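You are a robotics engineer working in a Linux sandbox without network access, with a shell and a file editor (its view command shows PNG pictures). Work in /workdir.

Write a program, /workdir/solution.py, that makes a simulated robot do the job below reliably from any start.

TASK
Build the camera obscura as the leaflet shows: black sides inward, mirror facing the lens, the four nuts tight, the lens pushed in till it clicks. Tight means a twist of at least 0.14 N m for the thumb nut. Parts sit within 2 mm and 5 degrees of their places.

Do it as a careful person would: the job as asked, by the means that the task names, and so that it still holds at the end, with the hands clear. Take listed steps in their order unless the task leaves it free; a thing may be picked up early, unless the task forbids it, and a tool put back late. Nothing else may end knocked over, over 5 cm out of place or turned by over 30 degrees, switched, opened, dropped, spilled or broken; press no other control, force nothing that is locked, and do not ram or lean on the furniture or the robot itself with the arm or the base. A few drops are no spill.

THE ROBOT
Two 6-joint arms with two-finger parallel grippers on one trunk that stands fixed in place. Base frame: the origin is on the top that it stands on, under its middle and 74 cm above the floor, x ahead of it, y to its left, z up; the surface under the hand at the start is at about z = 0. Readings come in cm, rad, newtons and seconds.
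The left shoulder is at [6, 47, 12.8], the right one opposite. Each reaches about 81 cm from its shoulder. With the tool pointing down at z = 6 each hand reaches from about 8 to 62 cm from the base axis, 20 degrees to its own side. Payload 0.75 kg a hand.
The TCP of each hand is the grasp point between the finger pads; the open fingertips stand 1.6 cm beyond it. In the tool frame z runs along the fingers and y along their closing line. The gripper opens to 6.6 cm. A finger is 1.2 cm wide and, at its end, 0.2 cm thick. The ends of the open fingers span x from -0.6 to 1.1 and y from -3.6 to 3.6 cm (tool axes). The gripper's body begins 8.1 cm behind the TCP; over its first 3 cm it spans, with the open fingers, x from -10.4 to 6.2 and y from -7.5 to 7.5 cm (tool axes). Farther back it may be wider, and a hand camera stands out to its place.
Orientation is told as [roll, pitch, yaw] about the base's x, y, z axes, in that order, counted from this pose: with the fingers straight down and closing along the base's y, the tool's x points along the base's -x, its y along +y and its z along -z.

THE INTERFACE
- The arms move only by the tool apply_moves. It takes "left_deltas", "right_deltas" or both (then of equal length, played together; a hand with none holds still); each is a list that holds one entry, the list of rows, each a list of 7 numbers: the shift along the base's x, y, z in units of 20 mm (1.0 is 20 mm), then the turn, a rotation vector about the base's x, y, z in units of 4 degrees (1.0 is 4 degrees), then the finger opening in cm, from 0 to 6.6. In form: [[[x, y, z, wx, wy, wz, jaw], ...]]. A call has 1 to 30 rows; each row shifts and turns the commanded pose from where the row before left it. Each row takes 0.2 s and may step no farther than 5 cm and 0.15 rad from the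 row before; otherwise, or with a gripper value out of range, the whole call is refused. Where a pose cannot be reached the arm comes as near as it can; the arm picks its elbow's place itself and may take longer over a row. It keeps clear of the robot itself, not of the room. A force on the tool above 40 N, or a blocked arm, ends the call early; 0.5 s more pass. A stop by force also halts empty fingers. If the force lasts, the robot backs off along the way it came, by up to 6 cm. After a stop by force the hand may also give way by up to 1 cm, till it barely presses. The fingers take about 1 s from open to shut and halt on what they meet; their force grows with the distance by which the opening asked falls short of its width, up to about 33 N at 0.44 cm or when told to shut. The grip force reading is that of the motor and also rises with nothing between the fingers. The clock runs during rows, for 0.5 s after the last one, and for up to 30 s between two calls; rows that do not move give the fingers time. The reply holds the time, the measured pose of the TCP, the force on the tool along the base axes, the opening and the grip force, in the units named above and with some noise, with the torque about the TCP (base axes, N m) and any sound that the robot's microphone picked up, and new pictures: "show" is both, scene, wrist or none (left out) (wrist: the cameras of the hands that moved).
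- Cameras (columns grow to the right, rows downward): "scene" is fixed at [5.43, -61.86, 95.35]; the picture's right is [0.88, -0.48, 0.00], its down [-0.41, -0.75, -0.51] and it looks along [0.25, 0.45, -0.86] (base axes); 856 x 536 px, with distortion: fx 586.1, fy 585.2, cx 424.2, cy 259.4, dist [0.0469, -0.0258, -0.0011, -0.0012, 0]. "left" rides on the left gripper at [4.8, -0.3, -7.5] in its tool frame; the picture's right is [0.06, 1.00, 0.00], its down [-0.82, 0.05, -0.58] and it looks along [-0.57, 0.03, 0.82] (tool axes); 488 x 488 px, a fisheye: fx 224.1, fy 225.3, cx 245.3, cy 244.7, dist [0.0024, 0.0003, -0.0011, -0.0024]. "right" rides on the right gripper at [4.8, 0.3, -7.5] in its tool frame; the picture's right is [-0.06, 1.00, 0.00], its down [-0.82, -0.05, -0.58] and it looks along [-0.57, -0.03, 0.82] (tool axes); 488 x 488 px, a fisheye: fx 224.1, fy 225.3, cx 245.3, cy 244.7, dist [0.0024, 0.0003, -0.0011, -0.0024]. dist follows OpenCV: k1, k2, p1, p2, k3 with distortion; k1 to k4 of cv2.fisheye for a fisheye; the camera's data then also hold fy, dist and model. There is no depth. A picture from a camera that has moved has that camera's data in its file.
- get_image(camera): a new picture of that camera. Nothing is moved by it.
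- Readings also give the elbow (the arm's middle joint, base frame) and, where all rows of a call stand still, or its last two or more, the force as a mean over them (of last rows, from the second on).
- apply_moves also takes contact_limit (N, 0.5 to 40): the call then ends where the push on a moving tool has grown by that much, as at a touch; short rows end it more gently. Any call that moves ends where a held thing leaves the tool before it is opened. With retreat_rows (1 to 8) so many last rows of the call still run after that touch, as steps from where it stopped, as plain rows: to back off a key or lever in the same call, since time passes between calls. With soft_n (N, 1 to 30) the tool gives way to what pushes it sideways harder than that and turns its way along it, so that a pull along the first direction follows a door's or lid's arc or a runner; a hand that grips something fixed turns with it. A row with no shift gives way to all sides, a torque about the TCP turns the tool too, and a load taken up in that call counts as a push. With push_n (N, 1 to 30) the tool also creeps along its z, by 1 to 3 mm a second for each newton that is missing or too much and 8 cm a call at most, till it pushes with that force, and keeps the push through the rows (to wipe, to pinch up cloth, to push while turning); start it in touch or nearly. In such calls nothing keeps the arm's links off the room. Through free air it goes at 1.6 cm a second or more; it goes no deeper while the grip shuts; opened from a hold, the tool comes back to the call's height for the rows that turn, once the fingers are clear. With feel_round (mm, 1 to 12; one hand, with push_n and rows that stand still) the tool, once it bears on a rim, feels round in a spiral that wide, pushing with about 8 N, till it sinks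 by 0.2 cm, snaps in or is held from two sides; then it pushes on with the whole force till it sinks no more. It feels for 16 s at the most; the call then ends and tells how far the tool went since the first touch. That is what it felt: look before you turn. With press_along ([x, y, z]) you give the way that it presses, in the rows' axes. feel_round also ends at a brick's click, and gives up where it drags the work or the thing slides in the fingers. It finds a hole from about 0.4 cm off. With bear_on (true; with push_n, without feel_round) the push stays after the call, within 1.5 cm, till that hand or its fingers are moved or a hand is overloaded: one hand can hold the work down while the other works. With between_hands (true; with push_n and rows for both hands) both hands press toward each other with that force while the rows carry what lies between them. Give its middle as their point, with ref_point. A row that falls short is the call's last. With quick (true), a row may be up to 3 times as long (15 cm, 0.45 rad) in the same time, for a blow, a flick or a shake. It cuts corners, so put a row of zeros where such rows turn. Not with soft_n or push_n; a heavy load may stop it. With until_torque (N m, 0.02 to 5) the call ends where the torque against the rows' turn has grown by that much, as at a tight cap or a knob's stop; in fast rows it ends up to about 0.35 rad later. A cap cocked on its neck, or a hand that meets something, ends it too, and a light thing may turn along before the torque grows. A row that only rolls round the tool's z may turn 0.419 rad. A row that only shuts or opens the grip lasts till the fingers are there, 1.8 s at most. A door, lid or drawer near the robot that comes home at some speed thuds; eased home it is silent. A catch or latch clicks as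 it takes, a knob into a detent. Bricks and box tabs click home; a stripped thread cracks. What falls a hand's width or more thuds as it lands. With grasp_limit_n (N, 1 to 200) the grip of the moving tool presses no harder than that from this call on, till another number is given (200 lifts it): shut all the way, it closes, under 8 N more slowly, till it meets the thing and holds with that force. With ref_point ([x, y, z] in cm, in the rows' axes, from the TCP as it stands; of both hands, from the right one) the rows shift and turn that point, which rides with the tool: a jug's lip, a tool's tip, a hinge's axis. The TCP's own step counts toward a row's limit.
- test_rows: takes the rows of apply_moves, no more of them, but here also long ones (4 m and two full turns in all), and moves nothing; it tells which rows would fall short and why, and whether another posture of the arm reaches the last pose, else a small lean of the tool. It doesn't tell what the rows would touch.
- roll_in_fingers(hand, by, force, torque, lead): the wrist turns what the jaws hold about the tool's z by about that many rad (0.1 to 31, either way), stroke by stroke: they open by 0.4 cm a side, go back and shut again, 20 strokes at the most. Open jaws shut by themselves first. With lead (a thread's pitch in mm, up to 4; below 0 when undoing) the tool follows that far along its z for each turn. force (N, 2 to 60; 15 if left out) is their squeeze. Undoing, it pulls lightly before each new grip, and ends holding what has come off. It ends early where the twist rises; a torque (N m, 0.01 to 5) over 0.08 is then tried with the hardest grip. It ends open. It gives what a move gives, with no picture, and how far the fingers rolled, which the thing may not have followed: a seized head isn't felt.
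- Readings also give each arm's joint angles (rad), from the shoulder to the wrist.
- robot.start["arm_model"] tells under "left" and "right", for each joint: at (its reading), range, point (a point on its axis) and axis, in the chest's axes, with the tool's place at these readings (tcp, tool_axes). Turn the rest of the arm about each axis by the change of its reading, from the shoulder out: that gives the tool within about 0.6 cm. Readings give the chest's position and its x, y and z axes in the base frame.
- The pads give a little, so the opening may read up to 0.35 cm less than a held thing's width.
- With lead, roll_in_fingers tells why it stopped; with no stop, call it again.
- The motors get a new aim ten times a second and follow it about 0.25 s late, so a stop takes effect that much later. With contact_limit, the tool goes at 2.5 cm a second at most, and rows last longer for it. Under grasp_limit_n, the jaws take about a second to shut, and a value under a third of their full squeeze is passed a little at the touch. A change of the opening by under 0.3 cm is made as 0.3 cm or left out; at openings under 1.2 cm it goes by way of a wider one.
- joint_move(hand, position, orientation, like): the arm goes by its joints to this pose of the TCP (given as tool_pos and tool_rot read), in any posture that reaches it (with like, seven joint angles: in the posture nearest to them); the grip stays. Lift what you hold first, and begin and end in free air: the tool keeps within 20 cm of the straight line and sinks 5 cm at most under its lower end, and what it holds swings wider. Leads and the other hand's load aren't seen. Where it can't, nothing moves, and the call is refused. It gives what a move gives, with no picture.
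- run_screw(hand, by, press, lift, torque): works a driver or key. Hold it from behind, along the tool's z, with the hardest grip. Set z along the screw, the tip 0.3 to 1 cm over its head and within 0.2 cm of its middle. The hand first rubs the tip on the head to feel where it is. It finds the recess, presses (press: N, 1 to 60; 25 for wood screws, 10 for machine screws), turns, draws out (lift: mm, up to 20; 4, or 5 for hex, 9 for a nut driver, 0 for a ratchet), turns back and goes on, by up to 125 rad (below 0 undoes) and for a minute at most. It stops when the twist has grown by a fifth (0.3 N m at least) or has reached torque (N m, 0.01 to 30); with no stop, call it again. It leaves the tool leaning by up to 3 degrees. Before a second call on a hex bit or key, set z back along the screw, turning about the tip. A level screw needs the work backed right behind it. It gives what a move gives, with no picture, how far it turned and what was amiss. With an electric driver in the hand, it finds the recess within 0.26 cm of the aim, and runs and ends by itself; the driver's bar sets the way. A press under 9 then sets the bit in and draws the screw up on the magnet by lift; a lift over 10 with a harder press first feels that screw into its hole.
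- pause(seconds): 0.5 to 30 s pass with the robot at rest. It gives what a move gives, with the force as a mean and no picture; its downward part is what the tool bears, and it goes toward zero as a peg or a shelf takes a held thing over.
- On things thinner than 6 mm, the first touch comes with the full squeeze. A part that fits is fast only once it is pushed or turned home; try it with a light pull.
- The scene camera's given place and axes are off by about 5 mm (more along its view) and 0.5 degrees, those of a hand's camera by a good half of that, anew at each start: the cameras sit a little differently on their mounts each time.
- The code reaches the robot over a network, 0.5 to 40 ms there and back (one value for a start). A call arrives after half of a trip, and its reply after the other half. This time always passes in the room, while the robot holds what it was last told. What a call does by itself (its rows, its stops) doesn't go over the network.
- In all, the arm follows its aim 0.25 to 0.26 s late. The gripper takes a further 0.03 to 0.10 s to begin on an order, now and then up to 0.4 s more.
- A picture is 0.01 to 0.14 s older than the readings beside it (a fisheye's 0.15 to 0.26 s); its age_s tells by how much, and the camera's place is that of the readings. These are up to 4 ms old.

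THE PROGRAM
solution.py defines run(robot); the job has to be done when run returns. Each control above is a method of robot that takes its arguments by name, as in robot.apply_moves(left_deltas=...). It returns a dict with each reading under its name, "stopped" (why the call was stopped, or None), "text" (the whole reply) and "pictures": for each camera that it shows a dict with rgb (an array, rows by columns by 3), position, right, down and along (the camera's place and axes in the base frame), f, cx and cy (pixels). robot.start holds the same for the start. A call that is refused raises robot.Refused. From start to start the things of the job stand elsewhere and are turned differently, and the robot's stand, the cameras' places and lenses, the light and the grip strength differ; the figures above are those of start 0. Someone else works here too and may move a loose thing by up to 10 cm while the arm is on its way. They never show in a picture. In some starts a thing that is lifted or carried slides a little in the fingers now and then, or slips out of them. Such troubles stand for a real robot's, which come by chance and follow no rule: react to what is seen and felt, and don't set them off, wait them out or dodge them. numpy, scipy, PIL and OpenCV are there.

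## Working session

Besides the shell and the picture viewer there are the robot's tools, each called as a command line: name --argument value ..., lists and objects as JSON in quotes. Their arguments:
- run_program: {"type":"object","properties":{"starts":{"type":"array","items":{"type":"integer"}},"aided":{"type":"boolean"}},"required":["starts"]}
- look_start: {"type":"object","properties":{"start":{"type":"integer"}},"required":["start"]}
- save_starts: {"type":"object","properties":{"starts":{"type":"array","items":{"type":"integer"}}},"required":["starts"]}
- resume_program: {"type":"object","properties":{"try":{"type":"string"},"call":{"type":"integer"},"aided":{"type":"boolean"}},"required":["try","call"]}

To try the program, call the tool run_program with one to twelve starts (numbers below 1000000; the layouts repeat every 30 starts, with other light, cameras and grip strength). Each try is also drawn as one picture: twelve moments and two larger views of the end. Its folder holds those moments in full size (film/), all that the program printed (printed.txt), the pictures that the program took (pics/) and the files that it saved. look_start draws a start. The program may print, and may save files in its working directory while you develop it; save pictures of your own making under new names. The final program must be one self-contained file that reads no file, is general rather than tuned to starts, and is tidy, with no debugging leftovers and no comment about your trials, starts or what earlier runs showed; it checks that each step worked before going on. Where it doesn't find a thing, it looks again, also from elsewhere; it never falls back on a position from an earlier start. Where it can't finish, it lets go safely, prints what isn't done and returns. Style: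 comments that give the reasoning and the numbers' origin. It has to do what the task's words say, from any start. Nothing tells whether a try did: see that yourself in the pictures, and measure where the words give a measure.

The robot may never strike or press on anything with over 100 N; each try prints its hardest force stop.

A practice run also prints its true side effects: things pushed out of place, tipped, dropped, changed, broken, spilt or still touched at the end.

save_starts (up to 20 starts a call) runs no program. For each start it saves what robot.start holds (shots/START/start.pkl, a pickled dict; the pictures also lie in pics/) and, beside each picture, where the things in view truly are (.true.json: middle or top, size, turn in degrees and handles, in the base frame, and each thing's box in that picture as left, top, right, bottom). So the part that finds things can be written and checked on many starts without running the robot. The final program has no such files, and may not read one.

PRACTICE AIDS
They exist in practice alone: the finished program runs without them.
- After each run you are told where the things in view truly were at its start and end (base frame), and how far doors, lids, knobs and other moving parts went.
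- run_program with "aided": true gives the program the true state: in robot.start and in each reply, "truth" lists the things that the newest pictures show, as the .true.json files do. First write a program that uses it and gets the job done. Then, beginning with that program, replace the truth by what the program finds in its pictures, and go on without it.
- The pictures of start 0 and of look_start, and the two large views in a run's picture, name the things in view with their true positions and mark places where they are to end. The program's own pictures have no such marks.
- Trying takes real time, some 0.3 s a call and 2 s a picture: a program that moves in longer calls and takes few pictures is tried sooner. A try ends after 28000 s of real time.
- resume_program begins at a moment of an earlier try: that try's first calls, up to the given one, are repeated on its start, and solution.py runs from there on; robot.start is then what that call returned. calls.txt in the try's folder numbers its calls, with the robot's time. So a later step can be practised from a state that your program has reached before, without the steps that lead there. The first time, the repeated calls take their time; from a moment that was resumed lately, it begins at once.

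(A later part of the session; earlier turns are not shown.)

```bash
cd /workdir/dev; cat vis.py; cat parts.py
```

```text
import numpy as np, cv2
from scipy.spatial.transform import Rotation as Rot
np.set_printoptions(precision=3,suppress=True,linewidth=200)

def frame(p=(0,0,0),R=np.eye(3)):
    T=np.eye(4); T[:3,:3]=R; T[:3,3]=p; return T
def turn(v): return cv2.Rodrigues(np.asarray(v,float))[0]
def rotvec(R): return Rot.from_matrix(R).as_rotvec()
def flat(x,y,yaw,z=0): return frame((x,y,z),turn((0,0,yaw)))
def inv(T): return frame(-T[:3,:3].T@T[:3,3],T[:3,:3].T)
def at(T,P): return np.asarray(P,float)@T[:3,:3].T+T[:3,3]
def unit(v): return v/(np.linalg.norm(v,axis=-1,keepdims=True)+1e-12)
def twist(v): return frame(v[:3],turn(v[3:]))
def untwist(T): return np.r_[T[:3,3],rotvec(T[:3,:3])]

TABLE,WOOD,BRASS,BLACK,PANE,HOLE,ANY=range(7)
TINT=np.array([[1,1,1],[.62,.42,.36],[.75,.6,.25],[.2,.21,.25],[.95,1.,1.15],[.15,.1,.08],[0,0,0]])
AXES={'z':np.eye(3),'x':np.eye(3)[:,[1,2,0]],'y':np.eye(3)[:,[2,0,1]]}

class Prism:
    def __init__(s,outline,lo,hi,stuff,axis='z',faces=None,edges=True,top=None):
        A=AXES[axis]; k=len(outline)
        low=np.c_[outline,np.full(k,lo)]@A.T; high=np.c_[outline if top is None else top,np.full(k,hi)]@A.T
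        n=unit(np.cross(np.roll(low,-1,0)-low,high-low))
        n*=np.sign(n[0]@(low[0]-low.mean(0)))
        s.normals=np.vstack([n,-A[:,2],A[:,2]])
        s.offsets=np.r_[(n*low).sum(1),-lo,hi]
        s.stuff=np.full(k+2,stuff)
        for d,m in (faces or ()):
            s.stuff[np.argmax(s.normals@d)]=m
        s.lines=[(a,b) for A_,B_ in ((low,np.roll(low,-1,0)),(high,np.roll(high,-1,0)),(low,high)) for a,b in zip(A_,B_)] if edges else []
        s.corners=np.vstack([low,high])
    def hit(s,o,d):
        den=d@s.normals.T
        t=(s.offsets-s.normals@o)/np.where(np.abs(den)<1e-9,1e-9,den)
        enter=np.where(den<0,t,-np.inf); i=enter.argmax(1); near=enter[np.arange(len(d)),i]
        ok=(near>0)&(near<np.where(den>=0,t,np.inf).min(1))
        return np.where(ok,near,np.inf),s.normals[i],s.stuff[i]
    def curves(s,eye): return [np.array(l) for l in s.lines]
def box(x,y,z,stuff,**k):
    x,y=[(-a,a) if np.isscalar(a) else a for a in (x,y)]
    return Prism([(x[0],y[0]),(x[1],y[0]),(x[1],y[1]),(x[0],y[1])],*z,stuff,**k)
class Cyl:
    def __init__(s,centre,r,lo,hi,stuff,axis='z',faces=None):
        s.A=AXES[axis]; s.c=np.array(centre,float); s.r,s.lo,s.hi=r,lo,hi; s.stuff=np.array(faces or (stuff,)*3)
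        a=np.linspace(0,2*np.pi,49); s.ring=s.c+r*np.c_[np.cos(a),np.sin(a)]
        s.corners=np.vstack([s.lift(s.ring[::6],z) for z in (lo,hi)])
    def lift(s,uv,z): return np.c_[uv,np.broadcast_to(z,len(uv))]@s.A.T
    def hit(s,o,d):
        o=o@s.A-np.r_[s.c,0]; d=d@s.A
        a=(d[:,:2]**2).sum(1)+1e-12; b=d[:,:2]@o[:2]; disc=b*b-a*(o[:2]@o[:2]-s.r**2); root=np.sqrt(np.maximum(disc,0))
        dz=np.where(np.abs(d[:,2])<1e-9,1e-9,d[:,2]); t0,t1=(s.lo-o[2])/dz,(s.hi-o[2])/dz
        side,cap=(-b-root)/a,np.minimum(t0,t1); near=np.maximum(side,cap)
        ok=(disc>0)&(near>0)&(near<np.minimum((-b+root)/a,np.maximum(t0,t1)))
        n=np.where((side>cap)[:,None],(o+near[:,None]*d)*[1,1,0]/s.r,np.outer(-np.sign(dz),[0,0,1]))
        return np.where(ok,near,np.inf),n@s.A.T,s.stuff[np.where(side>cap,0,np.where(dz>0,1,2))]
    def curves(s,eye):
        out=[s.lift(s.ring,z) for z in (s.lo,s.hi)]
        e=(eye@s.A)[:2]-s.c; d=np.hypot(*e)
        if d>s.r*1.2 and s.hi-s.lo>.1:
            for sg in (1,-1):
                a=np.arctan2(e[1],e[0])+sg*np.arccos(s.r/d); uv=s.c+s.r*np.array([np.cos(a),np.sin(a)])
                out.append(s.lift([uv,uv],[s.lo,s.hi]))
        return out
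def rim(cx,inner,outer,z,stuff):
    return [box((cx-outer,cx+outer),y,z,stuff) for y in ((-outer,-inner),(inner,outer))]+\
           [box((cx+a,cx+b),inner,z,stuff) for a,b in ((-outer,-inner),(inner,outer))]

class View:
    def __init__(s,pic):
        s.pic=pic; s.f=np.array([pic['f'],pic['fy']]); s.c=np.array([pic['cx'],pic['cy']]); s.k=np.array(pic['dist'])
        U,_,Vt=np.linalg.svd(np.stack([pic['right'],pic['down'],pic['along']],1))
        s.read=frame(pic['position'],U@Vt); s.T=s.read.copy(); s.blinds=[]
        rgb=pic['rgb'].astype(np.float32)
        px=rgb[::4,::4].reshape(-1,3); g=px.sum(1); bright=px[g>np.percentile(g,75)]
        s.img=rgb/np.median(bright,0)
    def pixels(s,X):
        r=np.hypot(X[...,0],X[...,1])+1e-9; th=np.arctan2(r,X[...,2]); t2=th*th; k=s.k
        return X[...,:2]*(th*(1+t2*(k[0]+t2*(k[1]+t2*(k[2]+t2*k[3]))))/r)[...,None]*s.f+s.c
    def project(s,P): return s.pixels(at(inv(s.T),P))
    def rays(s,uv):
        m=(uv-s.c)/s.f; d=np.linalg.norm(m,axis=-1)+1e-9; th=d.copy(); k=s.k
        for _ in range(3):
            t2=np.minimum(th*th,2); th=d/(1+t2*(k[0]+t2*(k[1]+t2*(k[2]+t2*k[3]))))
        return np.concatenate([m*(np.sin(th)/d)[...,None],np.cos(th)[...,None]],-1)@s.T[:3,:3].T
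    def sample(s,uv,img=None):
        uv=uv.astype(np.float32)
        return cv2.remap(s.img if img is None else img,uv[...,0],uv[...,1],cv2.INTER_LINEAR)

def cast(bodies,eye,rays):
    depth=np.full(len(rays),np.inf); normal=np.tile([0,0,1.],(len(rays),1)); stuff=np.full(len(rays),TABLE); who=np.full(len(rays),-1)
    for i,(solids,T) in enumerate(bodies):
        o=at(inv(T),eye); d=rays@T[:3,:3]
        for s in solids:
            t,n,m=s.hit(o,d); c=t<depth
            depth[c],normal[c],stuff[c],who[c]=t[c],n[c]@T[:3,:3].T,m[c],i
    return depth,normal,stuff,who

def spread(curve,count):
    seg=np.diff(curve,axis=0); u=(np.arange(count)+.5)/count*len(seg); i=u.astype(int)
    return curve[i]+(u-i)[:,None]*seg[i],unit(seg[i])

def edges(view,solids,T,others=(),gap=3.,keep=None):
    eye=at(inv(T),view.T[:3,3]); P=[];D=[];counts=[]
    for s in solids:
        for c in s.curves(eye):
            n=int(np.linalg.norm(np.diff(view.project(at(T,c)),axis=0),axis=1).sum()/gap+.5)
            n=min(n,80); counts.append(n)
            if n: p,d=spread(c,n); P.append(p); D.append(d)
    P,D=np.vstack(P),np.vstack(D); W=at(T,P)
    uv=view.project(W); t=unit(view.project(at(T,P+.01*D))-uv); n=np.c_[-t[:,1],t[:,0]]
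    o=view.T[:3,3]; dist=np.linalg.norm(W-o,axis=1)
    rays=np.vstack([view.rays(np.vstack([uv-.5*n,uv+.5*n])),unit(W-o)])
    depth,normal,stuff,who=[a.reshape(3,len(P),*a.shape[1:]) for a in cast([(solids,T),*others,*[(b,view.T@M) for b,M in view.blinds]],o,rays)]
    seen=(depth[2]>dist-.05)&(who[:2]==0).any(0)&~((who[:2]>0)&(depth[:2]<dist-1)).any(0)
    hit=np.minimum(depth[:2],1e3)[...,None]*rays.reshape(3,-1,3)[:2]; stuff=stuff[:2]
    crease=((normal[0]*normal[1]).sum(1)<.8)|(np.abs(((hit[0]-hit[1])*normal[0]).sum(1))>.1)
    seen&=((stuff[0]!=stuff[1])|crease)&(np.linalg.norm(uv-243.5,axis=1)<238)
    shade=.75+.25*normal[...,2:]
    step=TINT[stuff[1]]*shade[1]-TINT[stuff[0]]*shade[0]
    step[(stuff==ANY).any(0)]=0
    idx=np.nonzero(seen)[0]
    return dict(P=P[seen],uv=uv[seen],n=n[seen],step=step[seen],stuff=stuff[:,seen],idx=idx,counts=counts)

def match(view,e,reach):
    if not len(e['n']): return np.zeros(0),np.zeros(0)
    s=np.arange(-reach-1.5,reach+1.51,.5); n=e['n']; t=np.c_[n[:,1],-n[:,0]]
    line=e['uv'][:,None]+s[None,:,None]*n[:,None]
    prof=sum(view.sample(line+k*t[:,None]) for k in (-1,0,1))/3
    g=prof[:,3:]-prof[:,:-3]; s=(s[3:]+s[:-3])/2
    size=np.linalg.norm(e['step'],axis=1)
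    signed=(g*unit(e['step'])[:,None]).sum(2)
    resp=np.where((size>.2)[:,None],signed,np.linalg.norm(g,axis=2))
    mid=resp[:,1:-1]; peak=(mid>=resp[:,:-2])&(mid>resp[:,2:])&(mid>.03)
    want=np.maximum(.35*size,.08)[:,None]
    score=np.where(peak,mid/(np.abs(mid)+want)*np.exp(-.5*(s[1:-1]/reach*1.2)**2),0)
    i=score.argmax(1); r=np.arange(len(i)); a,b,c=resp[r,i],resp[r,i+1],resp[r,i+2]
    off=s[i+1]+.25*(a-c)/np.minimum(a-2*b+c,-1e-6)
    w=np.where(score[r,i]>0,b/(np.abs(b)+want[:,0]),0)*np.where(size>.2,1,.4)
    return np.where(w>0,off,0),w

def jacobian(view,X,n):
    """d(pixel along n)/d(camera-frame point)"""
    u=view.pixels(X)
    return np.stack([((view.pixels(X+1e-4*e)-u)*n).sum(1)/1e-4 for e in np.eye(3)],1)

def fit_view(view,bodies,others=(),reaches=(12,8,5,3,2,1.5),sig=(2,2,2,.1,.1,.1)):
    T0=view.T.copy()
    for reach in reaches:
        E=[edges(view,s,T,[b for b in bodies if b[0] is not s or b[1] is not T]+list(others)) for s,T in bodies]
        M=[match(view,e,reach) for e in E]
        W=np.vstack([at(T,e['P']) for e,(s,T) in zip(E,bodies)]); n=np.vstack([e['n'] for e in E])
        goal=np.concatenate([(e['uv']*e['n']).sum(1)+m[0] for e,m in zip(E,M)]); w0=np.concatenate([m[1] for m in M])
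        for it in range(6):
            X=at(inv(view.T),W); r=goal-(view.pixels(X)*n).sum(1); G=jacobian(view,X,n)
            J=-np.c_[G,np.cross(X,G)]; sc=max(.4,reach*.6*.7**it); w=w0/(1+(r/sc)**2)
            L=np.diag(1/np.square(sig))
            d=np.linalg.solve(J.T@(J*w[:,None])+L,J.T@(w*r)-L@untwist(inv(T0)@view.T))
            view.T=view.T@twist(d)
    return np.mean((np.abs(r)<.8)&(w0>0)),np.sqrt((w*r*r).sum()/w.sum())

def overlay(view,bodies,others=(),zoom=3,crop=True,size=None):
    E=[edges(view,s,T,[b for b in bodies if b[0] is not s or b[1] is not T]+list(others)) for s,T in bodies]
    uv=np.vstack([e['uv'] for e in E])
    lo,hi=(np.maximum(uv.min(0)-10,0).astype(int),np.minimum(uv.max(0)+10,487).astype(int)) if crop and len(uv) else (np.array([0,0]),np.array([488,488]))
    if size: zoom=size/(hi-lo).max()
    im=cv2.resize(view.pic['rgb'][lo[1]:hi[1],lo[0]:hi[0]],None,fx=zoom,fy=zoom,interpolation=cv2.INTER_CUBIC)
    for e in E:
        if not len(e['uv']): continue
        off,w=match(view,e,2)
        for p,o,ww in zip(e['uv'],off,w):
            q=(p-lo+.5)*zoom-.5
            cv2.circle(im,tuple(np.round(q*16).astype(int)),16,(0,255,0) if ww>0 and abs(o)<.7 else (0,120,255) if ww>0 else (255,0,0),-1,cv2.LINE_AA,4)
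    if size:
        out=np.zeros((size,size,3),np.uint8); h,w=min(size,im.shape[0]),min(size,im.shape[1]); out[:h,:w]=im[:h,:w]; return out
    return im

def rect(x0,x1,y0,y1): return [(x0,y0),(x1,y0),(x1,y1),(x0,y1)]
FP=dict(a0=-.23,a1=.76,b0=0,b1=.18,c0=-2.36,c1=1.94,d0=.585,d1=2.73,z=1.7)
def fingers(gap,p=FP):
    out=[]
    for sg in (1,-1):
        def R(x0,x1,y0,y1): return rect(x0,x1,sg*(gap/2+y0),sg*(gap/2+y1))
        f=Prism(R(p['c0'],p['c1'],p['d0'],p['d1']),-4.3,p['z'],BLACK,top=R(p['a0'],p['a1'],p['b0'],p['b1']))
        f.lines=[f.lines[i] for i in (4,5,8,10)]
        out+=[f,
              Prism(R(-2.5,3.45,.2,2.5),-8.2,-4.6,ANY,edges=False,top=R(-2.5,3.3,.2,2.3))]
    return out+[box((-4,3),8,(-11,-7.9),ANY,edges=False)]
from vis import *
RODS=[(a*7.2,b*4.3) for a in (1,-1) for b in (1,-1)]
BASE=[box(9.5,6.4,(0,1.15),WOOD),box(9.22,6.1,(1.15,1.6),WOOD),box(6,4,(1.6,1.61),BLACK),*rim(2,2.78,3.06,(1.6,2),BRASS),*[Cyl(c,.21,1.6,11,BRASS) for c in RODS]]
POST=[box((-1.1,.6),(-1.1,.6),(0,8),WOOD),box((.6,1.1),(-1.1,-.25),(0,8),WOOD),box((-1.1,-.25),(.6,1.1),(0,8),WOOD),box((.6,1.1),(.25,1.1),(0,8),WOOD),box((.25,.6),(.6,1.1),(0,8),WOOD),Cyl((0,0),.295,7.9,8.005,HOLE)]
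TOP=[box((-8.3,-.6),5.4,(0,.8),WOOD),box((4.6,8.3),5.4,(0,.8),WOOD),box((-.6,4.6),(2.6,5.4),(0,.8),WOOD),box((-.6,4.6),(-5.4,-2.6),(0,.8),WOOD),*rim(2,2.98,3.23,(.8,1.32),BRASS),Cyl((-3.65,0),.76,1.4,2.7,BRASS),*[Cyl(c,.3,.75,.805,HOLE) for c in RODS]]
HOOD=[box((-3.6,-3.33),3.6,(0,5.5),BLACK),box((3.33,3.6),3.33,(0,2.15),BLACK),*[Prism([(0,-3.33),(0,3.6),(2,3.6),(5.5,-1.3),(5.5,-3.33)],*y,BLACK,axis='y') for y in ((-3.6,-3.33),(3.33,3.6))]]
MIRROR=[Prism([(0,-2.7),(0,2.7),(6.2,2.7),(.9,-2.7)],-2.7,2.7,BLACK,axis='y',faces=[((-1,0,1),ANY)])]
SCREEN=[*rim(0,2.5,2.9,(0,1.4),WOOD),box(2.5,2.5,(0,.8),PANE)]
NUT=[Cyl((0,0),1,0,1.2,BRASS),Cyl((0,0),.23,1.1,1.205,HOLE)]
def panel(h): return [box(h,.2,(0,7.6),WOOD,faces=[((0,1,0),BLACK)])]
SIDE,END=panel(6.55),panel(3.65)
STAND=[box(3,3,(0,.75),WOOD),*[box(3,y,(.75,1.8),WOOD) for y in ((.26,1.16),(-1.16,-.26))]]
SH={'camera base':BASE,'grooved post':POST,'top plate':TOP,'viewing hood':HOOD,'mirror block':MIRROR,'frosted screen':SCREEN,'thumb nut':NUT,'side panel':SIDE,'end panel':END}
import json
def truth(s):
    th={}
    for c in ('scene','left','right'):
        for t in json.load(open(f'/workdir/shots/{s%30}/pics/000_{c}.true.json'))['things']: th[(t['name'],tuple(t['centre']))]=t
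    return list(th.values())
def bodies(s,skip=()):
    out=[]
    for t in truth(s):
        n=t['name']
        if n in SH and n not in skip:
            x,y,_=t['centre']; a=np.radians(t['yaw'])
            out.append((SH[n],flat(x,y,a,t['foot_top_z'][0])))
            if 'panel' in n: out.append((STAND,flat(x,y,a)))
    return out
```

```bash
cd /workdir/dev; cat arm0.py; cat t8.py; cat cal.py; cat u.py
```

```text
import numpy as np, pickle, time, os, sys
from scipy.spatial.transform import Rotation as Rot
np.set_printoptions(precision=3,suppress=True,linewidth=200)
R0=np.diag([-1.,1,-1])
def rx(a): c,s=np.cos(a),np.sin(a); return np.array([[1,0,0],[0,c,-s],[0,s,c]])
def ry(a): c,s=np.cos(a),np.sin(a); return np.array([[c,0,s],[0,1,0],[-s,0,c]])
def rz(a): c,s=np.cos(a),np.sin(a); return np.array([[c,-s,0],[s,c,0],[0,0,1]])
SH={'left':np.array([6,47,12.8]),'right':np.array([6,-47,12.8])}
SG={'left':-1,'right':1}
def fk(h,q):
    s=SG[h]; R=rz(s*q[0])@ry(q[1]); p=SH[h]+R@[5.95,0,30]; R=R@ry(q[3]); p=p+R@[0,0,30]
    R=R@rz(s*q[4])@ry(q[5])@rz(s*q[6]); return p+R@[0,0,19.98],R
def ik(h,p,R):
    s=SG[h]; w=p-19.98*R[:,2]-SH[h]; a=np.arctan2(w[1],w[0]); r=np.hypot(w[0],w[1]); d=np.hypot(r,w[2])
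    l1=np.hypot(5.95,30); o=np.arctan2(5.95,30)
    c=(d*d-l1*l1-900)/(60*l1)
    if abs(c)>1: return None
    e=np.arccos(c); q2=np.arctan2(r,w[2])-np.arctan2(30*np.sin(e),l1+30*np.cos(e))-o; q4=e+o
    M=(rz(a)@ry(q2+q4)).T@R
    q6=np.arccos(np.clip(M[2,2],-1,1)); q5=np.arctan2(M[1,2],M[0,2]); q7=np.arctan2(M[2,1],-M[2,0])
    return np.array([s*a,q2,0,q4,s*q5,q6,s*q7])
def pose(r,h):
    return np.array(r[h+'_tool_pos']), Rot.from_euler('xyz',r[h+'_tool_rot']).as_matrix()@R0
def E(r,p,y): return Rot.from_euler('xyz',[r,p,y],degrees=True).as_matrix()@R0
LOG=[]
class Arm:
    def __init__(s,robot,h):
        s.robot=robot; s.h=h; s.p,s.R=pose(robot.start,h); s.jaw=robot.start[h+'_finger_gap']
    def go(s,p,R=None,show='none',still=2,step=3.5,tag='',quiet=False,**k):
        R=s.R if R is None else R
        p=np.array(p,float); d=p-s.p; w=Rot.from_matrix(R@s.R.T).as_rotvec()
        if ik(s.h,p,R) is None: print('unreachable',p); return None
        n=int(max(1,np.ceil(np.linalg.norm(d)/step),np.ceil(np.linalg.norm(w)/0.14)))
        row=list(d/n/2)+list(np.degrees(w)/n/4)+[s.jaw]
        rows=[row]*n+[[0]*6+[s.jaw]]*still
        while len(rows)>30:
            s.robot.apply_moves(**{s.h+'_deltas':[rows[:20]]},**k); rows=rows[20:]
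        r=s.robot.apply_moves(**{s.h+'_deltas':[rows]},show=show,**k)
        s.p,s.R=p,R
        pm,Rm=pose(r,s.h)
        if not quiet: print(s.h,tag,'cmd',p,'err',pm-p,np.degrees(Rot.from_matrix(Rm@R.T).as_rotvec()),r[s.h+'_wrist_force'],r['stopped'],r['clock'])
        LOG.append(dict(r,tag=tag,hand=s.h,cmd=(p,R)))
        return r
def dump(n='log.pkl'): pickle.dump(LOG,open(n,'wb'))
def jac(h,q):
    p0,R0_=fk(h,q); J=[]
    for j in (0,1,3,4,5,6):
        d=np.array(q,float); d[j]+=1e-6; p,R=fk(h,d)
        J.append(np.r_[(p-p0)/1e-6/100,Rot.from_matrix(R@R0_.T).as_rotvec()/1e-6])
    return np.array(J).T
from cal import *
from arm0 import fk,ik,SH,SG,rz,ry
from scipy.optimize import least_squares
D=pickle.load(open('errs.pkl','rb'))
IX=[0,1,3,4,5,6]
def grav(h,q):
    s=SG[h]; a2=q[1]; a3=q[1]+q[3]
    R=ry(a3); Rt=R@rz(s*q[4])@ry(q[5]); Re=Rt@rz(s*q[6])
    pe=ry(a2)@[5.95,0,30]; pw=pe+R@[0,0,30]; cg=pw+Re@[-1.,0,8]
    masses=[(.8,pe*.7,1),(.75,(pe+pw)/2,2),(.85,cg,5)]
    ax=[(np.zeros(3),np.array([0,1.,0]),1),(pe,np.array([0,1.,0]),2),(pw,s*R[:,2],3),(pw,(R@rz(s*q[4]))[:,1],4),(pw,s*Rt[:,2],5)]
    return np.array([0]+[sum(m*np.cross(c-p,[0,0,-9.81])@a/100 for m,c,l in masses if l>=k) for p,a,k in ax])
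def model(x,h,q,mode):
    d=np.array(q,float); d[IX]+=x[:6]+grav(h,q)*np.r_[0,x[6:11]]*('g' in mode)
    T=frame(*fk(h,d))
    if 'b' in mode: T=frame(SH[h]+x[11:14],turn(np.r_[x[20:22],0]))@frame(-SH[h])@T
    if 't' in mode: T=T@twist(x[14:20])
    return T
if __name__=='__main__':
 for s in (0,3):
  for h in ('left','right'):
    d=[e for e in D if e[0]==s and e[1]==h and e[6]>=3 and e[5]>.66]
    Q=[ik(h,e[3][:3,3],e[3][:3,:3]) for e in d]
    for mode in ('','g','b','t','gt','gb','gbt'):
        def res(x):
            r=[]
            for e,q in zip(d,Q):
                T=model(x,h,q,mode); r+=list(T[:3,3]-e[4][:3,3])+list(np.degrees(rotvec(T[:3,:3]@e[4][:3,:3].T))*.4)
            return np.r_[r,x*np.r_[[1]*6,[2]*5,[.05]*6,[2]*5]]
        o=least_squares(res,np.zeros(22),loss='soft_l1',f_scale=.15); r=res(o.x)[:-22].reshape(-1,6)
        x=o.x
        print(s,h,len(d),mode.ljust(3),'mad',np.round(np.median(abs(r),0)*1.48/[1,1,1,.4,.4,.4],2),'off',np.round(np.degrees(x[:6]),1),'g',np.round(np.degrees(x[6:11]),1),'b',np.round(x[11:14],1),np.round(np.degrees(x[20:22]),1),'t',np.round(x[14:17],1),np.round(np.degrees(x[17:20]),1))
from vis import *
import pickle,u,time
from arm0 import pose
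def views(run,tag):
    out=[]
    for r in pickle.load(open(f'../runs/{run}/log.pkl','rb')):
        if r and r['tag']==tag: out.append(mkview(r,r['hand']))
    return out
def mkview(r,h):
    v=View(r['pictures'][h]); v.tool=frame(*pose(r,h)); v.gap=r[h+'_finger_gap']; v.mount=inv(v.tool)@v.read; v.r=r; v.hand=h
    return v
def hand(v): return (fingers(v.gap),v.T@inv(v.mount))
def samples(solids,eye,counts):
    cs=[c for s in solids for c in s.curves(eye)]
    if len(cs)!=len(counts): return None
    return np.vstack([spread(c,n)[0] for c,n in zip(cs,counts) if n])
def calibrate(build,p,free,Vs,Ts,reaches=(3,2,2,1.5,1.5,1.5),sig=(2,2,2,.1,.1,.1),others=lambda v:[],gap=2.,psig=.5):
    p=dict(p); m=len(free); T0=[v.T.copy() for v in Vs]
    for reach in reaches:
        data=[]
        for v,T in zip(Vs,Ts):
            S=build(p,v); e=edges(v,S,T,others(v),gap=gap); off,w=match(v,e,reach); eye=at(inv(T),v.T[:3,3]); dP=[]
            for k in free:
                q=samples(build(dict(p,**{k:p[k]+1e-4}),v),eye,e['counts'])
                dP.append((q[e['idx']]-e['P'])/1e-4 if q is not None else 0*e['P'])
            data.append((e,(e['uv']*e['n']).sum(1)+off,w,np.array(dP)))
        x=np.zeros(m)
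        for it in range(5):
            H=np.zeros((m+6*len(Vs),)*2); g=np.zeros(len(H)); rs=[]
            H[:m,:m]+=np.eye(m)/psig**2; g[:m]-=x/psig**2
            for i,(v,T,(e,goal,w0,dP)) in enumerate(zip(Vs,Ts,data)):
                M=inv(v.T)@T; X=at(M,e['P']+np.tensordot(x,dP,1)); r=goal-(v.pixels(X)*e['n']).sum(1); G=jacobian(v,X,e['n'])
                J=np.c_[((dP@M[:3,:3].T)*G).sum(2).T,-G,-np.cross(X,G)]; sc=max(.4,reach*.6*.7**it); w=w0/(1+(r/sc)**2)
                ix=np.r_[:m,m+6*i:m+6*i+6]; H[np.ix_(ix,ix)]+=J.T@(J*w[:,None]); g[ix]+=J.T@(w*r)
                Lm=np.diag(1/np.square(sig)); s_=slice(m+6*i,m+6*i+6); H[s_,s_]+=Lm; g[s_]-=Lm@untwist(inv(T0[i])@v.T); rs.append(np.mean((np.abs(r)<.7)&(w0>0)))
            d=np.linalg.solve(H,g); x+=d[:m]
            for i,v in enumerate(Vs): v.T=v.T@twist(d[m+6*i:m+6*i+6])
        for k,dx in zip(free,x): p[k]+=dx
    C=np.sqrt(np.diag(np.linalg.inv(H)))[:m]
    print(' '.join(f'{k}={p[k]:.3f}({c:.3f})' for k,c in zip(free,C))); print(np.round(rs,2))
    return p
def fix_mount(Vs):
    for h in ('left','right'):
        ms=[]
        for v in [v for v in Vs if v.hand==h][:6]:
            v.T=v.mount.copy(); q,_=fit_view(v,[(fingers(v.gap),np.eye(4))],reaches=(14,10,6,4,2,1.5),sig=(.3,.3,.3,.003,.003,.003))
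            if q>.7: ms.append(untwist(inv(v.mount)@v.T))
            v.T=v.read.copy()
        for v in Vs:
            if v.hand==h: v.mount=v.mount@twist(np.median(ms,0)); v.T=v.tool@v.mount; v.blinds=[(fingers(v.gap),inv(v.mount))]
    return Vs
def base(p,v=None):
    return [box(9.5,6.4,(0,p['h']),WOOD),box(p['fx'],p['fy'],(p['h'],p['h']+.01),BLACK),*rim(p['cx'],p['i'],p['o'],(p['h'],p['h']+p['rh']),BRASS),
      *[Cyl((a*p['rx'],b*p['ry']),p['r'],p['h']-p['pd'],p['top'],BRASS) for a in (1,-1) for b in (1,-1)]]
def multi(v,B,oth,angs=(0,),**k):
    best=None; T0=v.T.copy()
    for d in [(0,0,0)]+[tuple(s*.06*e) for e in np.eye(3) for s in (1,-1)]:
        v.T=T0@twist(np.r_[0,0,0,d]); q=fit_view(v,B,oth(v),**k)
        if best is None or q[0]>best[0]: best=(q[0],v.T.copy())
    v.T=best[1]; return best[0]
import numpy as np, cv2, json
def load(path):
    c=json.load(open(path.replace('.png','.json')))
    c={k:(np.array(v) if isinstance(v,list) else v) for k,v in c.items()}
    c['rgb']=cv2.imread(path)[:,:,::-1].copy()
    return c
def projc(c,X):
    if c['model']=='fisheye':
        r=np.hypot(X[...,0],X[...,1])+1e-12; th=np.arctan2(r,X[...,2]); k=c['dist']; t2=th*th
        d=th*(1+t2*(k[0]+t2*(k[1]+t2*(k[2]+t2*k[3]))))/r
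        return np.stack([c['f']*X[...,0]*d+c['cx'],c['fy']*X[...,1]*d+c['cy']],-1)
    x=X[...,0]/X[...,2]; y=X[...,1]/X[...,2]; k1,k2,p1,p2,k3=c['dist']; r2=x*x+y*y
    g=1+r2*(k1+r2*(k2+r2*k3))
    return np.stack([c['f']*(x*g+2*p1*x*y+p2*(r2+2*x*x))+c['cx'],c['fy']*(y*g+p1*(r2+2*y*y)+2*p2*x*y)+c['cy']],-1)
def axes(c): return np.stack([c['right'],c['down'],c['along']],1)
def proj(c,P): return projc(c,(np.asarray(P,float)-c['position'])@axes(c))
def planeview(c,o,u,v,w,h,s):
    a,b=np.meshgrid(np.arange(int(w*s))/s,np.arange(int(h*s))/s)
    P=np.array(o,float)+a[...,None]*np.array(u,float)+b[...,None]*np.array(v,float)
    m=proj(c,P).astype(np.float32)
    return cv2.remap(c['rgb'],m[...,0],m[...,1],cv2.INTER_CUBIC)
def save(p,im): cv2.imwrite(p,np.ascontiguousarray(im[:,:,::-1]))
def grid(ims,n):
    while len(ims)%n: ims=ims+[np.zeros_like(ims[0])]
    return np.vstack([np.hstack(ims[i:i+n]) for i in range(0,len(ims),n)])
def lookat(c,P,half,size=400):
    """pinhole view centred on world point P, half = half width in cm at that distance, world z up"""
    d=np.array(P,float)-c['position']; r=np.linalg.norm(d); d/=r
    x=np.cross(d,[0,0,1.]) if abs(d[2])<0.97 else c['right']-d*(d@c['right'])
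    x/=np.linalg.norm(x); y=np.cross(d,x)
    return planeview(c,np.array(P)-half*x-half*y,x,y,2*half+1e-6,2*half+1e-6,size/2/half)
```

View /workdir/start0/pics/000_scene.png

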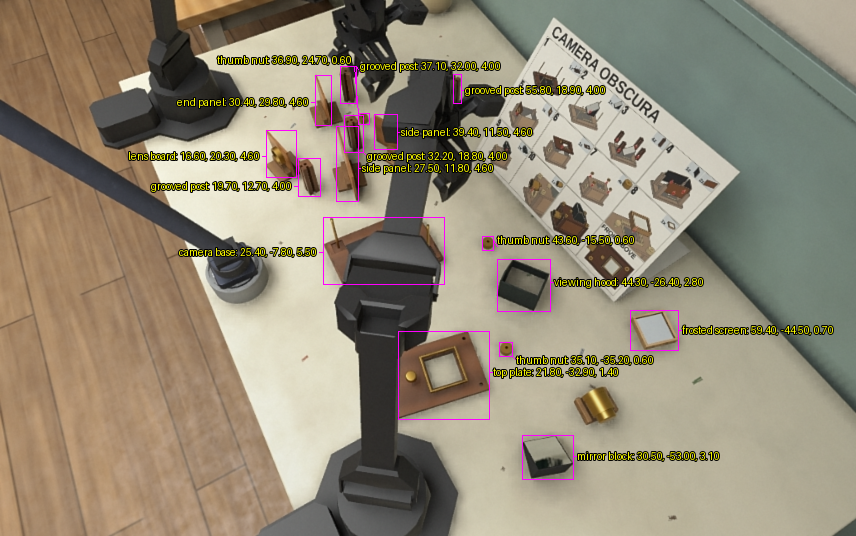

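```bash
cd /workdir/dev; cat tab.py; python tab.py | head -80; cat ../shots/0/pics/000_scene.true.json | head -c 2500
```

```text
import json
allk=set()
T={}
for s in range(30):
    th={}
    for c in ('scene','left','right'):
        for t in json.load(open(f'shots/{s}/pics/000_{c}.true.json'))['things']:
            allk|=set(t.keys())
            th[(t['name'],tuple(t['centre']))]=t
    T[s]=list(th.values())
names=sorted({t['name'] for s in T for t in T[s]})
print(allk,names)
for n in names:
    print('==',n, {tuple(t['size']) for s in T for t in T[s] if t['name']==n})
    for s in T:
        print(s,end=': ')
        print(' '.join(f"({t['centre'][0]:.0f},{t['centre'][1]:.0f},{t['yaw']:.0f}"+(f",T{t['tilt']}" if t['tilt'] and n not in('lens board',) else '')+")" for t in T[s] if t['name']==n),end='; ' if n not in('grooved post','thumb nut') else '\n')
    print()
{"time_s": 0.0, "things": [{"name": "camera base", "centre": [25.4, -7.8, 5.5], "size": [19.0, 12.8, 11.0], "yaw": -3.0, "tilt": 0, "foot_top_z": [0.0, 11.0], "box": [323, 217, 444, 284]}, {"name": "mirror block", "centre": [30.5, -53.0, 3.1], "size": [5.4, 5.4, 6.2], "yaw": -109.0, "tilt": 0, "foot_top_z": [0.0, 6.2], "box": [522, 435, 573, 479]}, {"name": "grooved post", "centre": [55.8, 18.9, 4.0], "size": [2.2, 2.2, 8.0], "yaw": -66.0, "tilt": 0, "foot_top_z": [0.0, 8.0], "box": [453, 74, 461, 103]}, {"name": "grooved post", "centre": [19.7, 12.7, 4.0], "size": [2.2, 2.2, 8.0], "yaw": -174.0, "tilt": 0, "foot_top_z": [0.0, 8.0], "box": [298, 158, 320, 196]}, {"name": "grooved post", "centre": [37.1, 32.0, 4.0], "size": [2.2, 2.2, 8.0], "yaw": -128.0, "tilt": 0, "foot_top_z": [0.0, 8.0], "box": [340, 66, 356, 103]}, {"name": "grooved post", "centre": [32.2, 18.8, 4.0], "size": [2.2, 2.2, 8.0], "yaw": -178.0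, "tilt": 0, "foot_top_z": [0.0, 8.0], "box": [344, 115, 363, 152]}, {"name": "side panel", "centre": [27.5, 11.8, 4.6], "size": [13.1, 0.4, 7.6], "yaw": -102.0, "tilt": 0, "foot_top_z": [0.8, 8.4], "box": [336, 126, 358, 201]}, {"name": "side panel", "centre": [39.4, 11.5, 4.6], "size": [13.1, 0.4, 7.6], "yaw": -65.0, "tilt": 0, "foot_top_z": [0.8, 8.4], "box": [374, 114, 397, 149]}, {"name": "end panel", "centre": [30.4, 29.8, 4.6], "size": [7.3, 0.4, 7.6], "yaw": -99.0, "tilt": 0, "foot_top_z": [0.8, 8.4], "box": [315, 75, 331, 125]}, {"name": "lens board", "centre": [16.6, 20.3, 4.6], "size": [7.3, 7.6, 1.4], "yaw": -80.0, "tilt": 92, "foot_top_z": [0.8, 8.4], "box": [266, 130, 296, 177]}, {"name": "top plate", "centre": [21.8, -32.9, 1.4], "size": [16.6, 10.8, 2.8], "yaw": -11.0, "tilt": 0, "foot_top_z": [0.0, 2.8], "box": [398, 331, 489, 419]}, {"name": "frosted screen", "centre": [59.4, -44.5, 0.7], "size": [5.8, 5.8, 1.4], "yaw": -105.0, "tilt": 0, "foot_top_z": [0.0, 1.4], "box": [630, 310, 678, 350]}, {"name": "viewing hood", "centre": [44.3, -26.4, 2.8], "size": [7.2, 7.2, 5.5], "yaw": 35.0, "tilt": 0, "foot_top_z": [0.0, 5.5], "box": [497, 259, 550, 311]}, {"name": "thumb nut", "centre": [36.9, 24.7, 0.6], "size": [2.0, 2.1, 1.2], "yaw": 29.0, "tilt": 0, "foot_top_z": [0.0, 1.2], "box": [358, 113, 369, 124]}, {"name": "thumb nut", "centre": [35.1, -35.2, 0.6], "size": [2.0, 2.1, 1.2], "yaw": 101.0, "tilt": 0, "foot_top_z": [0.0, 1.2], "box": [499, 342, 512, 356]}, {"name": "thumb nut", "centre": [43.6, -15.5, 0.6], "size": [2.0, 2.1, 1.2],Traceback (most recent call last):
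  File "/workdir/dev/tab.py", line 7, in <module>
    for t in json.load(open(f'shots/{s}/pics/000_{c}.true.json'))['things']:
                       ~~~~^^^^^^^^^^^^^^^^^^^^^^^^^^^^^^^^^^^^^
FileNotFoundError: [Errno 2] No such file or directory: 'shots/0/pics/000_scene.true.json'
```

```bash
cd /workdir; python dev/tab.py
```

```text
{'foot_top_z', 'yaw', 'name', 'tilt', 'box', 'size', 'centre'} ['camera base', 'end panel', 'frosted screen', 'grooved post', 'lens board', 'mirror block', 'side panel', 'thumb nut', 'top plate', 'viewing hood']
== camera base {(19.0, 12.8, 11.0)}
0: (25,-8,-3); 1: (27,-12,-77); 2: (32,-1,-163); 3: (19,-2,-87); 4: (24,15,-135); 5: (30,14,-87); 6: (21,22,61); 7: (30,-14,-16); 8: (21,-7,-89); 9: (35,-13,-13); 10: (37,-1,-97); 11: (26,4,-9); 12: (25,-6,-78); 13: (16,-11,-6); 14: (34,10,-81); 15: (38,-11,-84); 16: (34,-3,-88); 17: (32,-9,-93); 18: (20,9,1); 19: (33,-1,-98); 20: (35,-8,-83); 21: (17,4,94); 22: (16,1,0); 23: (25,-13,-177); 24: (18,-9,-102); 25: (31,-0,-88); 26: (36,-4,-82); 27: (29,-8,-108); 28: (42,2,81); 29: (34,-10,-102); 
== end panel {(7.3, 0.4, 7.6)}
0: (30,30,-99); 1: (38,22,-112); 2: (34,30,-92); 3: (32,34,-93); 4: (44,44,-73); 5: (30,34,-109); 6: (41,52,-68); 7: (25,26,-88); 8: (29,32,-98); 9: (33,26,-111); 10: (40,40,-97); 11: (37,38,-81); 12: (25,35,-86); 13: (26,28,-93); 14: (36,49,-84); 15: (48,21,-76); 16: (39,35,-65); 17: (43,28,-77); 18: (28,40,-52); 19: (45,36,-91); 20: (36,28,-66); 21: (36,40,-110); 22: (29,42,-100); 23: (30,26,-97); 24: (27,18,-88); 25: (31,36,-62); 26: (32,31,-87); 27: (46,30,-97); 28: (38,45,-59); 29: (49,29,-93); 
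== frosted screen {(5.8, 5.8, 1.4)}
0: (59,-44,-105); 1: (36,-50,105); 2: (33,-44,-59); 3: (30,-50,-44); 4: (18,-22,91); 5: (42,-24,179); 6: (41,-25,-27); 7: (56,-43,-101); 8: (1,-24,11); 9: (68,-45,36); 10: (17,-35,51); 11: (45,-40,22); 12: (-2,-33,177); 13: (39,-58,-40); 14: (13,2,96); 15: (8,-23,-96); 16: (37,-51,-93); 17: (39,-61,-100); 18: (60,-32,-169); 19: (29,-42,65); 20: (54,-40,-4); 21: (53,-42,100); 22: (26,-14,113); 23: (4,-29,-172); 24: (-4,-29,-68); 25: (45,-26,76); 26: (56,-36,88); 27: (58,-50,83); 28: (36,-45,-78); 29: (38,-50,-91); 
== grooved post {(2.2, 2.2, 8.0)}
0: (56,19,-66) (20,13,-174) (37,32,-128) (32,19,-178)
1: (39,-6,-65) (36,14,-83) (27,25,148) (46,29,-137)
2: (53,26,-163) (44,36,27) (14,21,140) (22,37,-49)
3: (35,26,-70) (15,28,111) (40,22,61) (8,29,-19)
4: (47,10,57) (51,60,129) (44,51,-33) (43,24,71)
5: (17,11,-107) (52,34,150) (22,52,-136) (7,30,-148,T90)
6: (38,28,-172) (43,64,-109) (40,22,-142) (31,46,35)
7: (46,2,130) (34,1,165) (47,38,45) (48,22,-39)
8: (38,-25,147) (26,39,88) (35,23,-157) (26,13,-96)
9: (42,7,-28) (38,38,64) (43,28,82) (40,-1,19)
10: (50,-4,65) (32,13,168) (32,30,172) (45,12,28)
11: (47,6,-33) (47,31,-141) (8,10,28) (11,27,-64)
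12: (37,1,-100) (45,23,-30) (22,42,-7) (39,29,87)
13: (36,-4,-18) (26,21,-115) (18,26,-41) (44,16,-134)
14: (14,18,-81) (47,50,121) (43,26,102) (39,56,-96)
15: (47,6,-177) (52,28,12) (25,-9,27) (37,39,125)
16: (23,19,-136) (41,19,-9) (48,44,-122) (38,24,132)
17: (57,26,114) (46,-7,127) (32,24,22) (26,31,27)
18: (41,27,87) (46,30,-71) (46,44,-107) (33,31,92)
19: (45,-8,-7) (31,14,180) (38,37,-118) (32,45,-59)
20: (49,-20,35) (42,36,-145) (34,8,116) (14,31,82)
21: (43,18,17) (48,31,152) (55,26,124) (36,15,41)
22: (46,40,173) (30,17,37) (26,19,-46) (34,12,-161)
23: (58,24,-153) (41,-11,-116) (50,9,146) (66,19,-84)
24: (27,5,148) (36,-16,80) (14,19,-11) (36,10,-45)
25: (53,30,5) (41,47,90) (42,21,86) (45,28,121)
26: (25,6,167) (37,43,-145) (9,34,135) (23,14,3)
27: (52,8,154) (56,14,-74) (9,19,-176) (34,8,-176)
28: (22,6,-113) (37,20,27) (63,22,112) (50,48,94)
29: (48,14,71) (32,27,-115) (25,32,-36) (40,33,37)

== lens board {(7.3, 7.6, 1.4)}
0: (17,20,-80); 1: (11,26,-59); 2: (12,29,-78); 3: (21,36,-104); 4: (20,55,-109); 5: (25,44,-99); 6: (28,54,-82); 7: (12,21,-90); 8: (14,26,-56); 9: (11,28,-78); 10: (19,38,-74); 11: (20,38,-102); 12: (9,20,-108); 13: (11,25,-94); 14: (20,44,-109); 15: (15,26,-94); 16: (26,40,-69); 17: (12,28,-105); 18: (10,32,-120); 19: (18,34,-87); 20: (25,26,-92); 21: (24,38,-123); 22: (-1,31,-108); 23: (13,23,-59); 24: (7,30,-56); 25: (12,32,-116); 26: (21,37,-71); 27: (21,26,-71); 28: (16,34,-114); 29: (17,29,-96); 
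== mirror block {(5.4, 5.4, 6.2)}
0: (30,-53,-109); 1: (25,-52,-62); 2: (21,-40,-53); 3: (20,-34,-83); 4: (29,-23,-76); 5: (15,-26,-61); 6: (25,-23,-98); 7: (21,-50,-101); 8: (24,-50,-44); 9: (25,-53,-67); 10: (28,-42,-82); 11: (18,-29,-91); 12: (28,-48,-73); 13: (24,-50,-64); 14: (18,-28,-42); 15: (22,-42,-111); 16: (20,-39,-83); 17: (31,-51,-111); 18: (19,-31,-88); 19: (15,-30,-75); 20: (32,-54,-43); 21: (26,-43,-45); 22: (14,-32,-84); 23: (25,-50,-82); 24: (28,-45,-94); 25: (22,-37,-44); 26: (8,-30,-109); 27: (31,-49,-62); 28: (21,-34,-97); 29: (23,-48,-80); 
== side panel {(13.1, 0.4, 7.6)}
0: (28,12,-102) (39,12,-65); 1: (23,9,-114) (33,8,-89); 2: (23,26,-114) (41,21,-84); 3: (15,16,-57) (25,19,-59); 4: (26,35,-88) (35,40,-80); 5: (15,27,-108) (39,32,-78); 6: (24,42,-98) (36,38,-88); 7: (16,8,-70) (33,13,-111); 8: (18,11,-83) (33,1,-76); 9: (15,3,-83) (29,9,-67); 10: (22,25,-85) (39,22,-64); 11: (26,25,-97) (35,22,-82); 12: (20,13,-120) (34,16,-90); 13: (20,7,-104) (30,6,-64); 14: (18,30,-65) (31,35,-114); 15: (25,15,-114) (36,15,-110); 16: (12,19,-78) (31,20,-73); 17: (26,17,-74) (37,12,-78); 18: (22,28,-94) (33,20,-88); 19: (26,22,-89) (38,18,-105); 20: (25,14,-84) (42,14,-62); 21: (23,23,-103) (34,25,-84); 22: (13,26,-92) (27,30,-86); 23: (26,13,-56) (42,11,-69); 24: (8,10,-60) (18,13,-90); 25: (13,13,-67) (23,26,-78); 26: (12,17,-77) (29,16,-87); 27: (25,12,-90) (38,14,-96); 28: (11,15,-74) (29,29,-58); 29: (24,13,-103) (40,14,-57); 
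== thumb nut {(2.0, 2.1, 1.2)}
0: (37,25,29) (35,-35,101) (44,-16,-164)
1: (50,-21,124) (49,-4,-63) (47,-26,109)
2: (49,19,-149) (51,8,-35) (33,15,29)
3: (36,8,74) (48,-18,-162) (40,-36,31)
4: (40,11,86) (52,17,109) (45,-0,142)
5: (47,22,15) (50,-4,56) (61,39,-28)
6: (50,37,34) (42,12,-132) (50,20,33)
7: (11,-7,87) (39,4,-91) (41,15,-145)
8: (32,-12,-135) (31,-19,125) (8,-14,-79)
9: (44,13,2) (12,-7,-3) (50,-21,-157)
10: (37,33,95) (21,-6,170) (12,-3,169)
11: (45,-17,-105) (13,-16,-120) (24,-13,-24)
12: (28,20,-120) (48,-35,-128) (8,-10,155)
13: (42,-18,-87) (32,-25,13) (42,-4,-127)
14: (30,25,-178) (45,17,38) (47,-2,-156)
15: (19,-3,-63) (59,-34,106) (49,-10,34)
16: (25,13,117) (16,0,-120) (45,-10,-137)
17: (24,6,-135) (36,-29,-47) (17,-10,157)
18: (33,51,65) (39,2,-131) (37,11,77)
19: (52,5,145) (47,-17,-37) (19,0,95)
20: (47,29,-53) (14,-14,-105) (22,2,85)
21: (60,30,123) (30,-3,1) (39,-8,-122)
22: (-5,10,40) (20,15,-112) (-2,-10,83)
23: (43,26,131) (40,-16,96) (43,-3,30)
24: (37,-23,71) (-2,-22,85) (31,-20,-100)
25: (48,0,68) (29,16,28) (14,4,26)
26: (38,14,40) (6,-5,110) (7,-10,-55)
27: (41,-18,-22) (60,7,65) (12,-0,81)
28: (17,5,11) (43,16,-148) (26,-4,-79)
29: (52,-1,59) (46,-1,-64) (47,-25,48)

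== top plate {(16.6, 10.8, 2.8)}
0: (22,-33,-11); 1: (28,-34,20); 2: (28,-23,15); 3: (2,-16,-72); 4: (17,-7,-7); 5: (26,-13,-11); 6: (24,-5,91); 7: (22,-33,179); 8: (22,-32,-94); 9: (23,-34,45); 10: (11,-18,1); 11: (33,-26,-177); 12: (23,-28,95); 13: (24,-38,9); 14: (38,-14,-85); 15: (39,-34,56); 16: (36,-24,-96); 17: (18,-31,61); 18: (26,-11,12); 19: (30,-26,8); 20: (21,-32,-108); 21: (16,-20,-160); 22: (13,-17,-86); 23: (35,-33,42); 24: (22,-32,-165); 25: (15,-22,4); 26: (22,-26,-87); 27: (14,-30,147); 28: (22,-18,-130); 29: (31,-31,99); 
== viewing hood {(7.2, 7.2, 5.5)}
0: (44,-26,35); 1: (67,-46,-74); 2: (48,-27,-11); 3: (41,0,3); 4: (43,-12,77); 5: (68,-25,-65); 6: (51,-12,92); 7: (40,-36,116); 8: (41,-34,-68); 9: (44,-39,49); 10: (48,-28,-49); 11: (48,-8,-98); 12: (42,-21,55); 13: (45,-37,-40); 14: (53,-17,-14); 15: (22,-20,-31); 16: (60,-36,-56); 17: (45,-26,-141); 18: (44,-20,72); 19: (48,-26,93); 20: (42,-28,-96); 21: (38,5,78); 22: (43,-29,121); 23: (54,-47,-152); 24: (23,-60,-81); 25: (36,-22,176); 26: (39,-27,-116); 27: (38,-30,-86); 28: (38,-25,-1); 29: (12,-10,168); 
```

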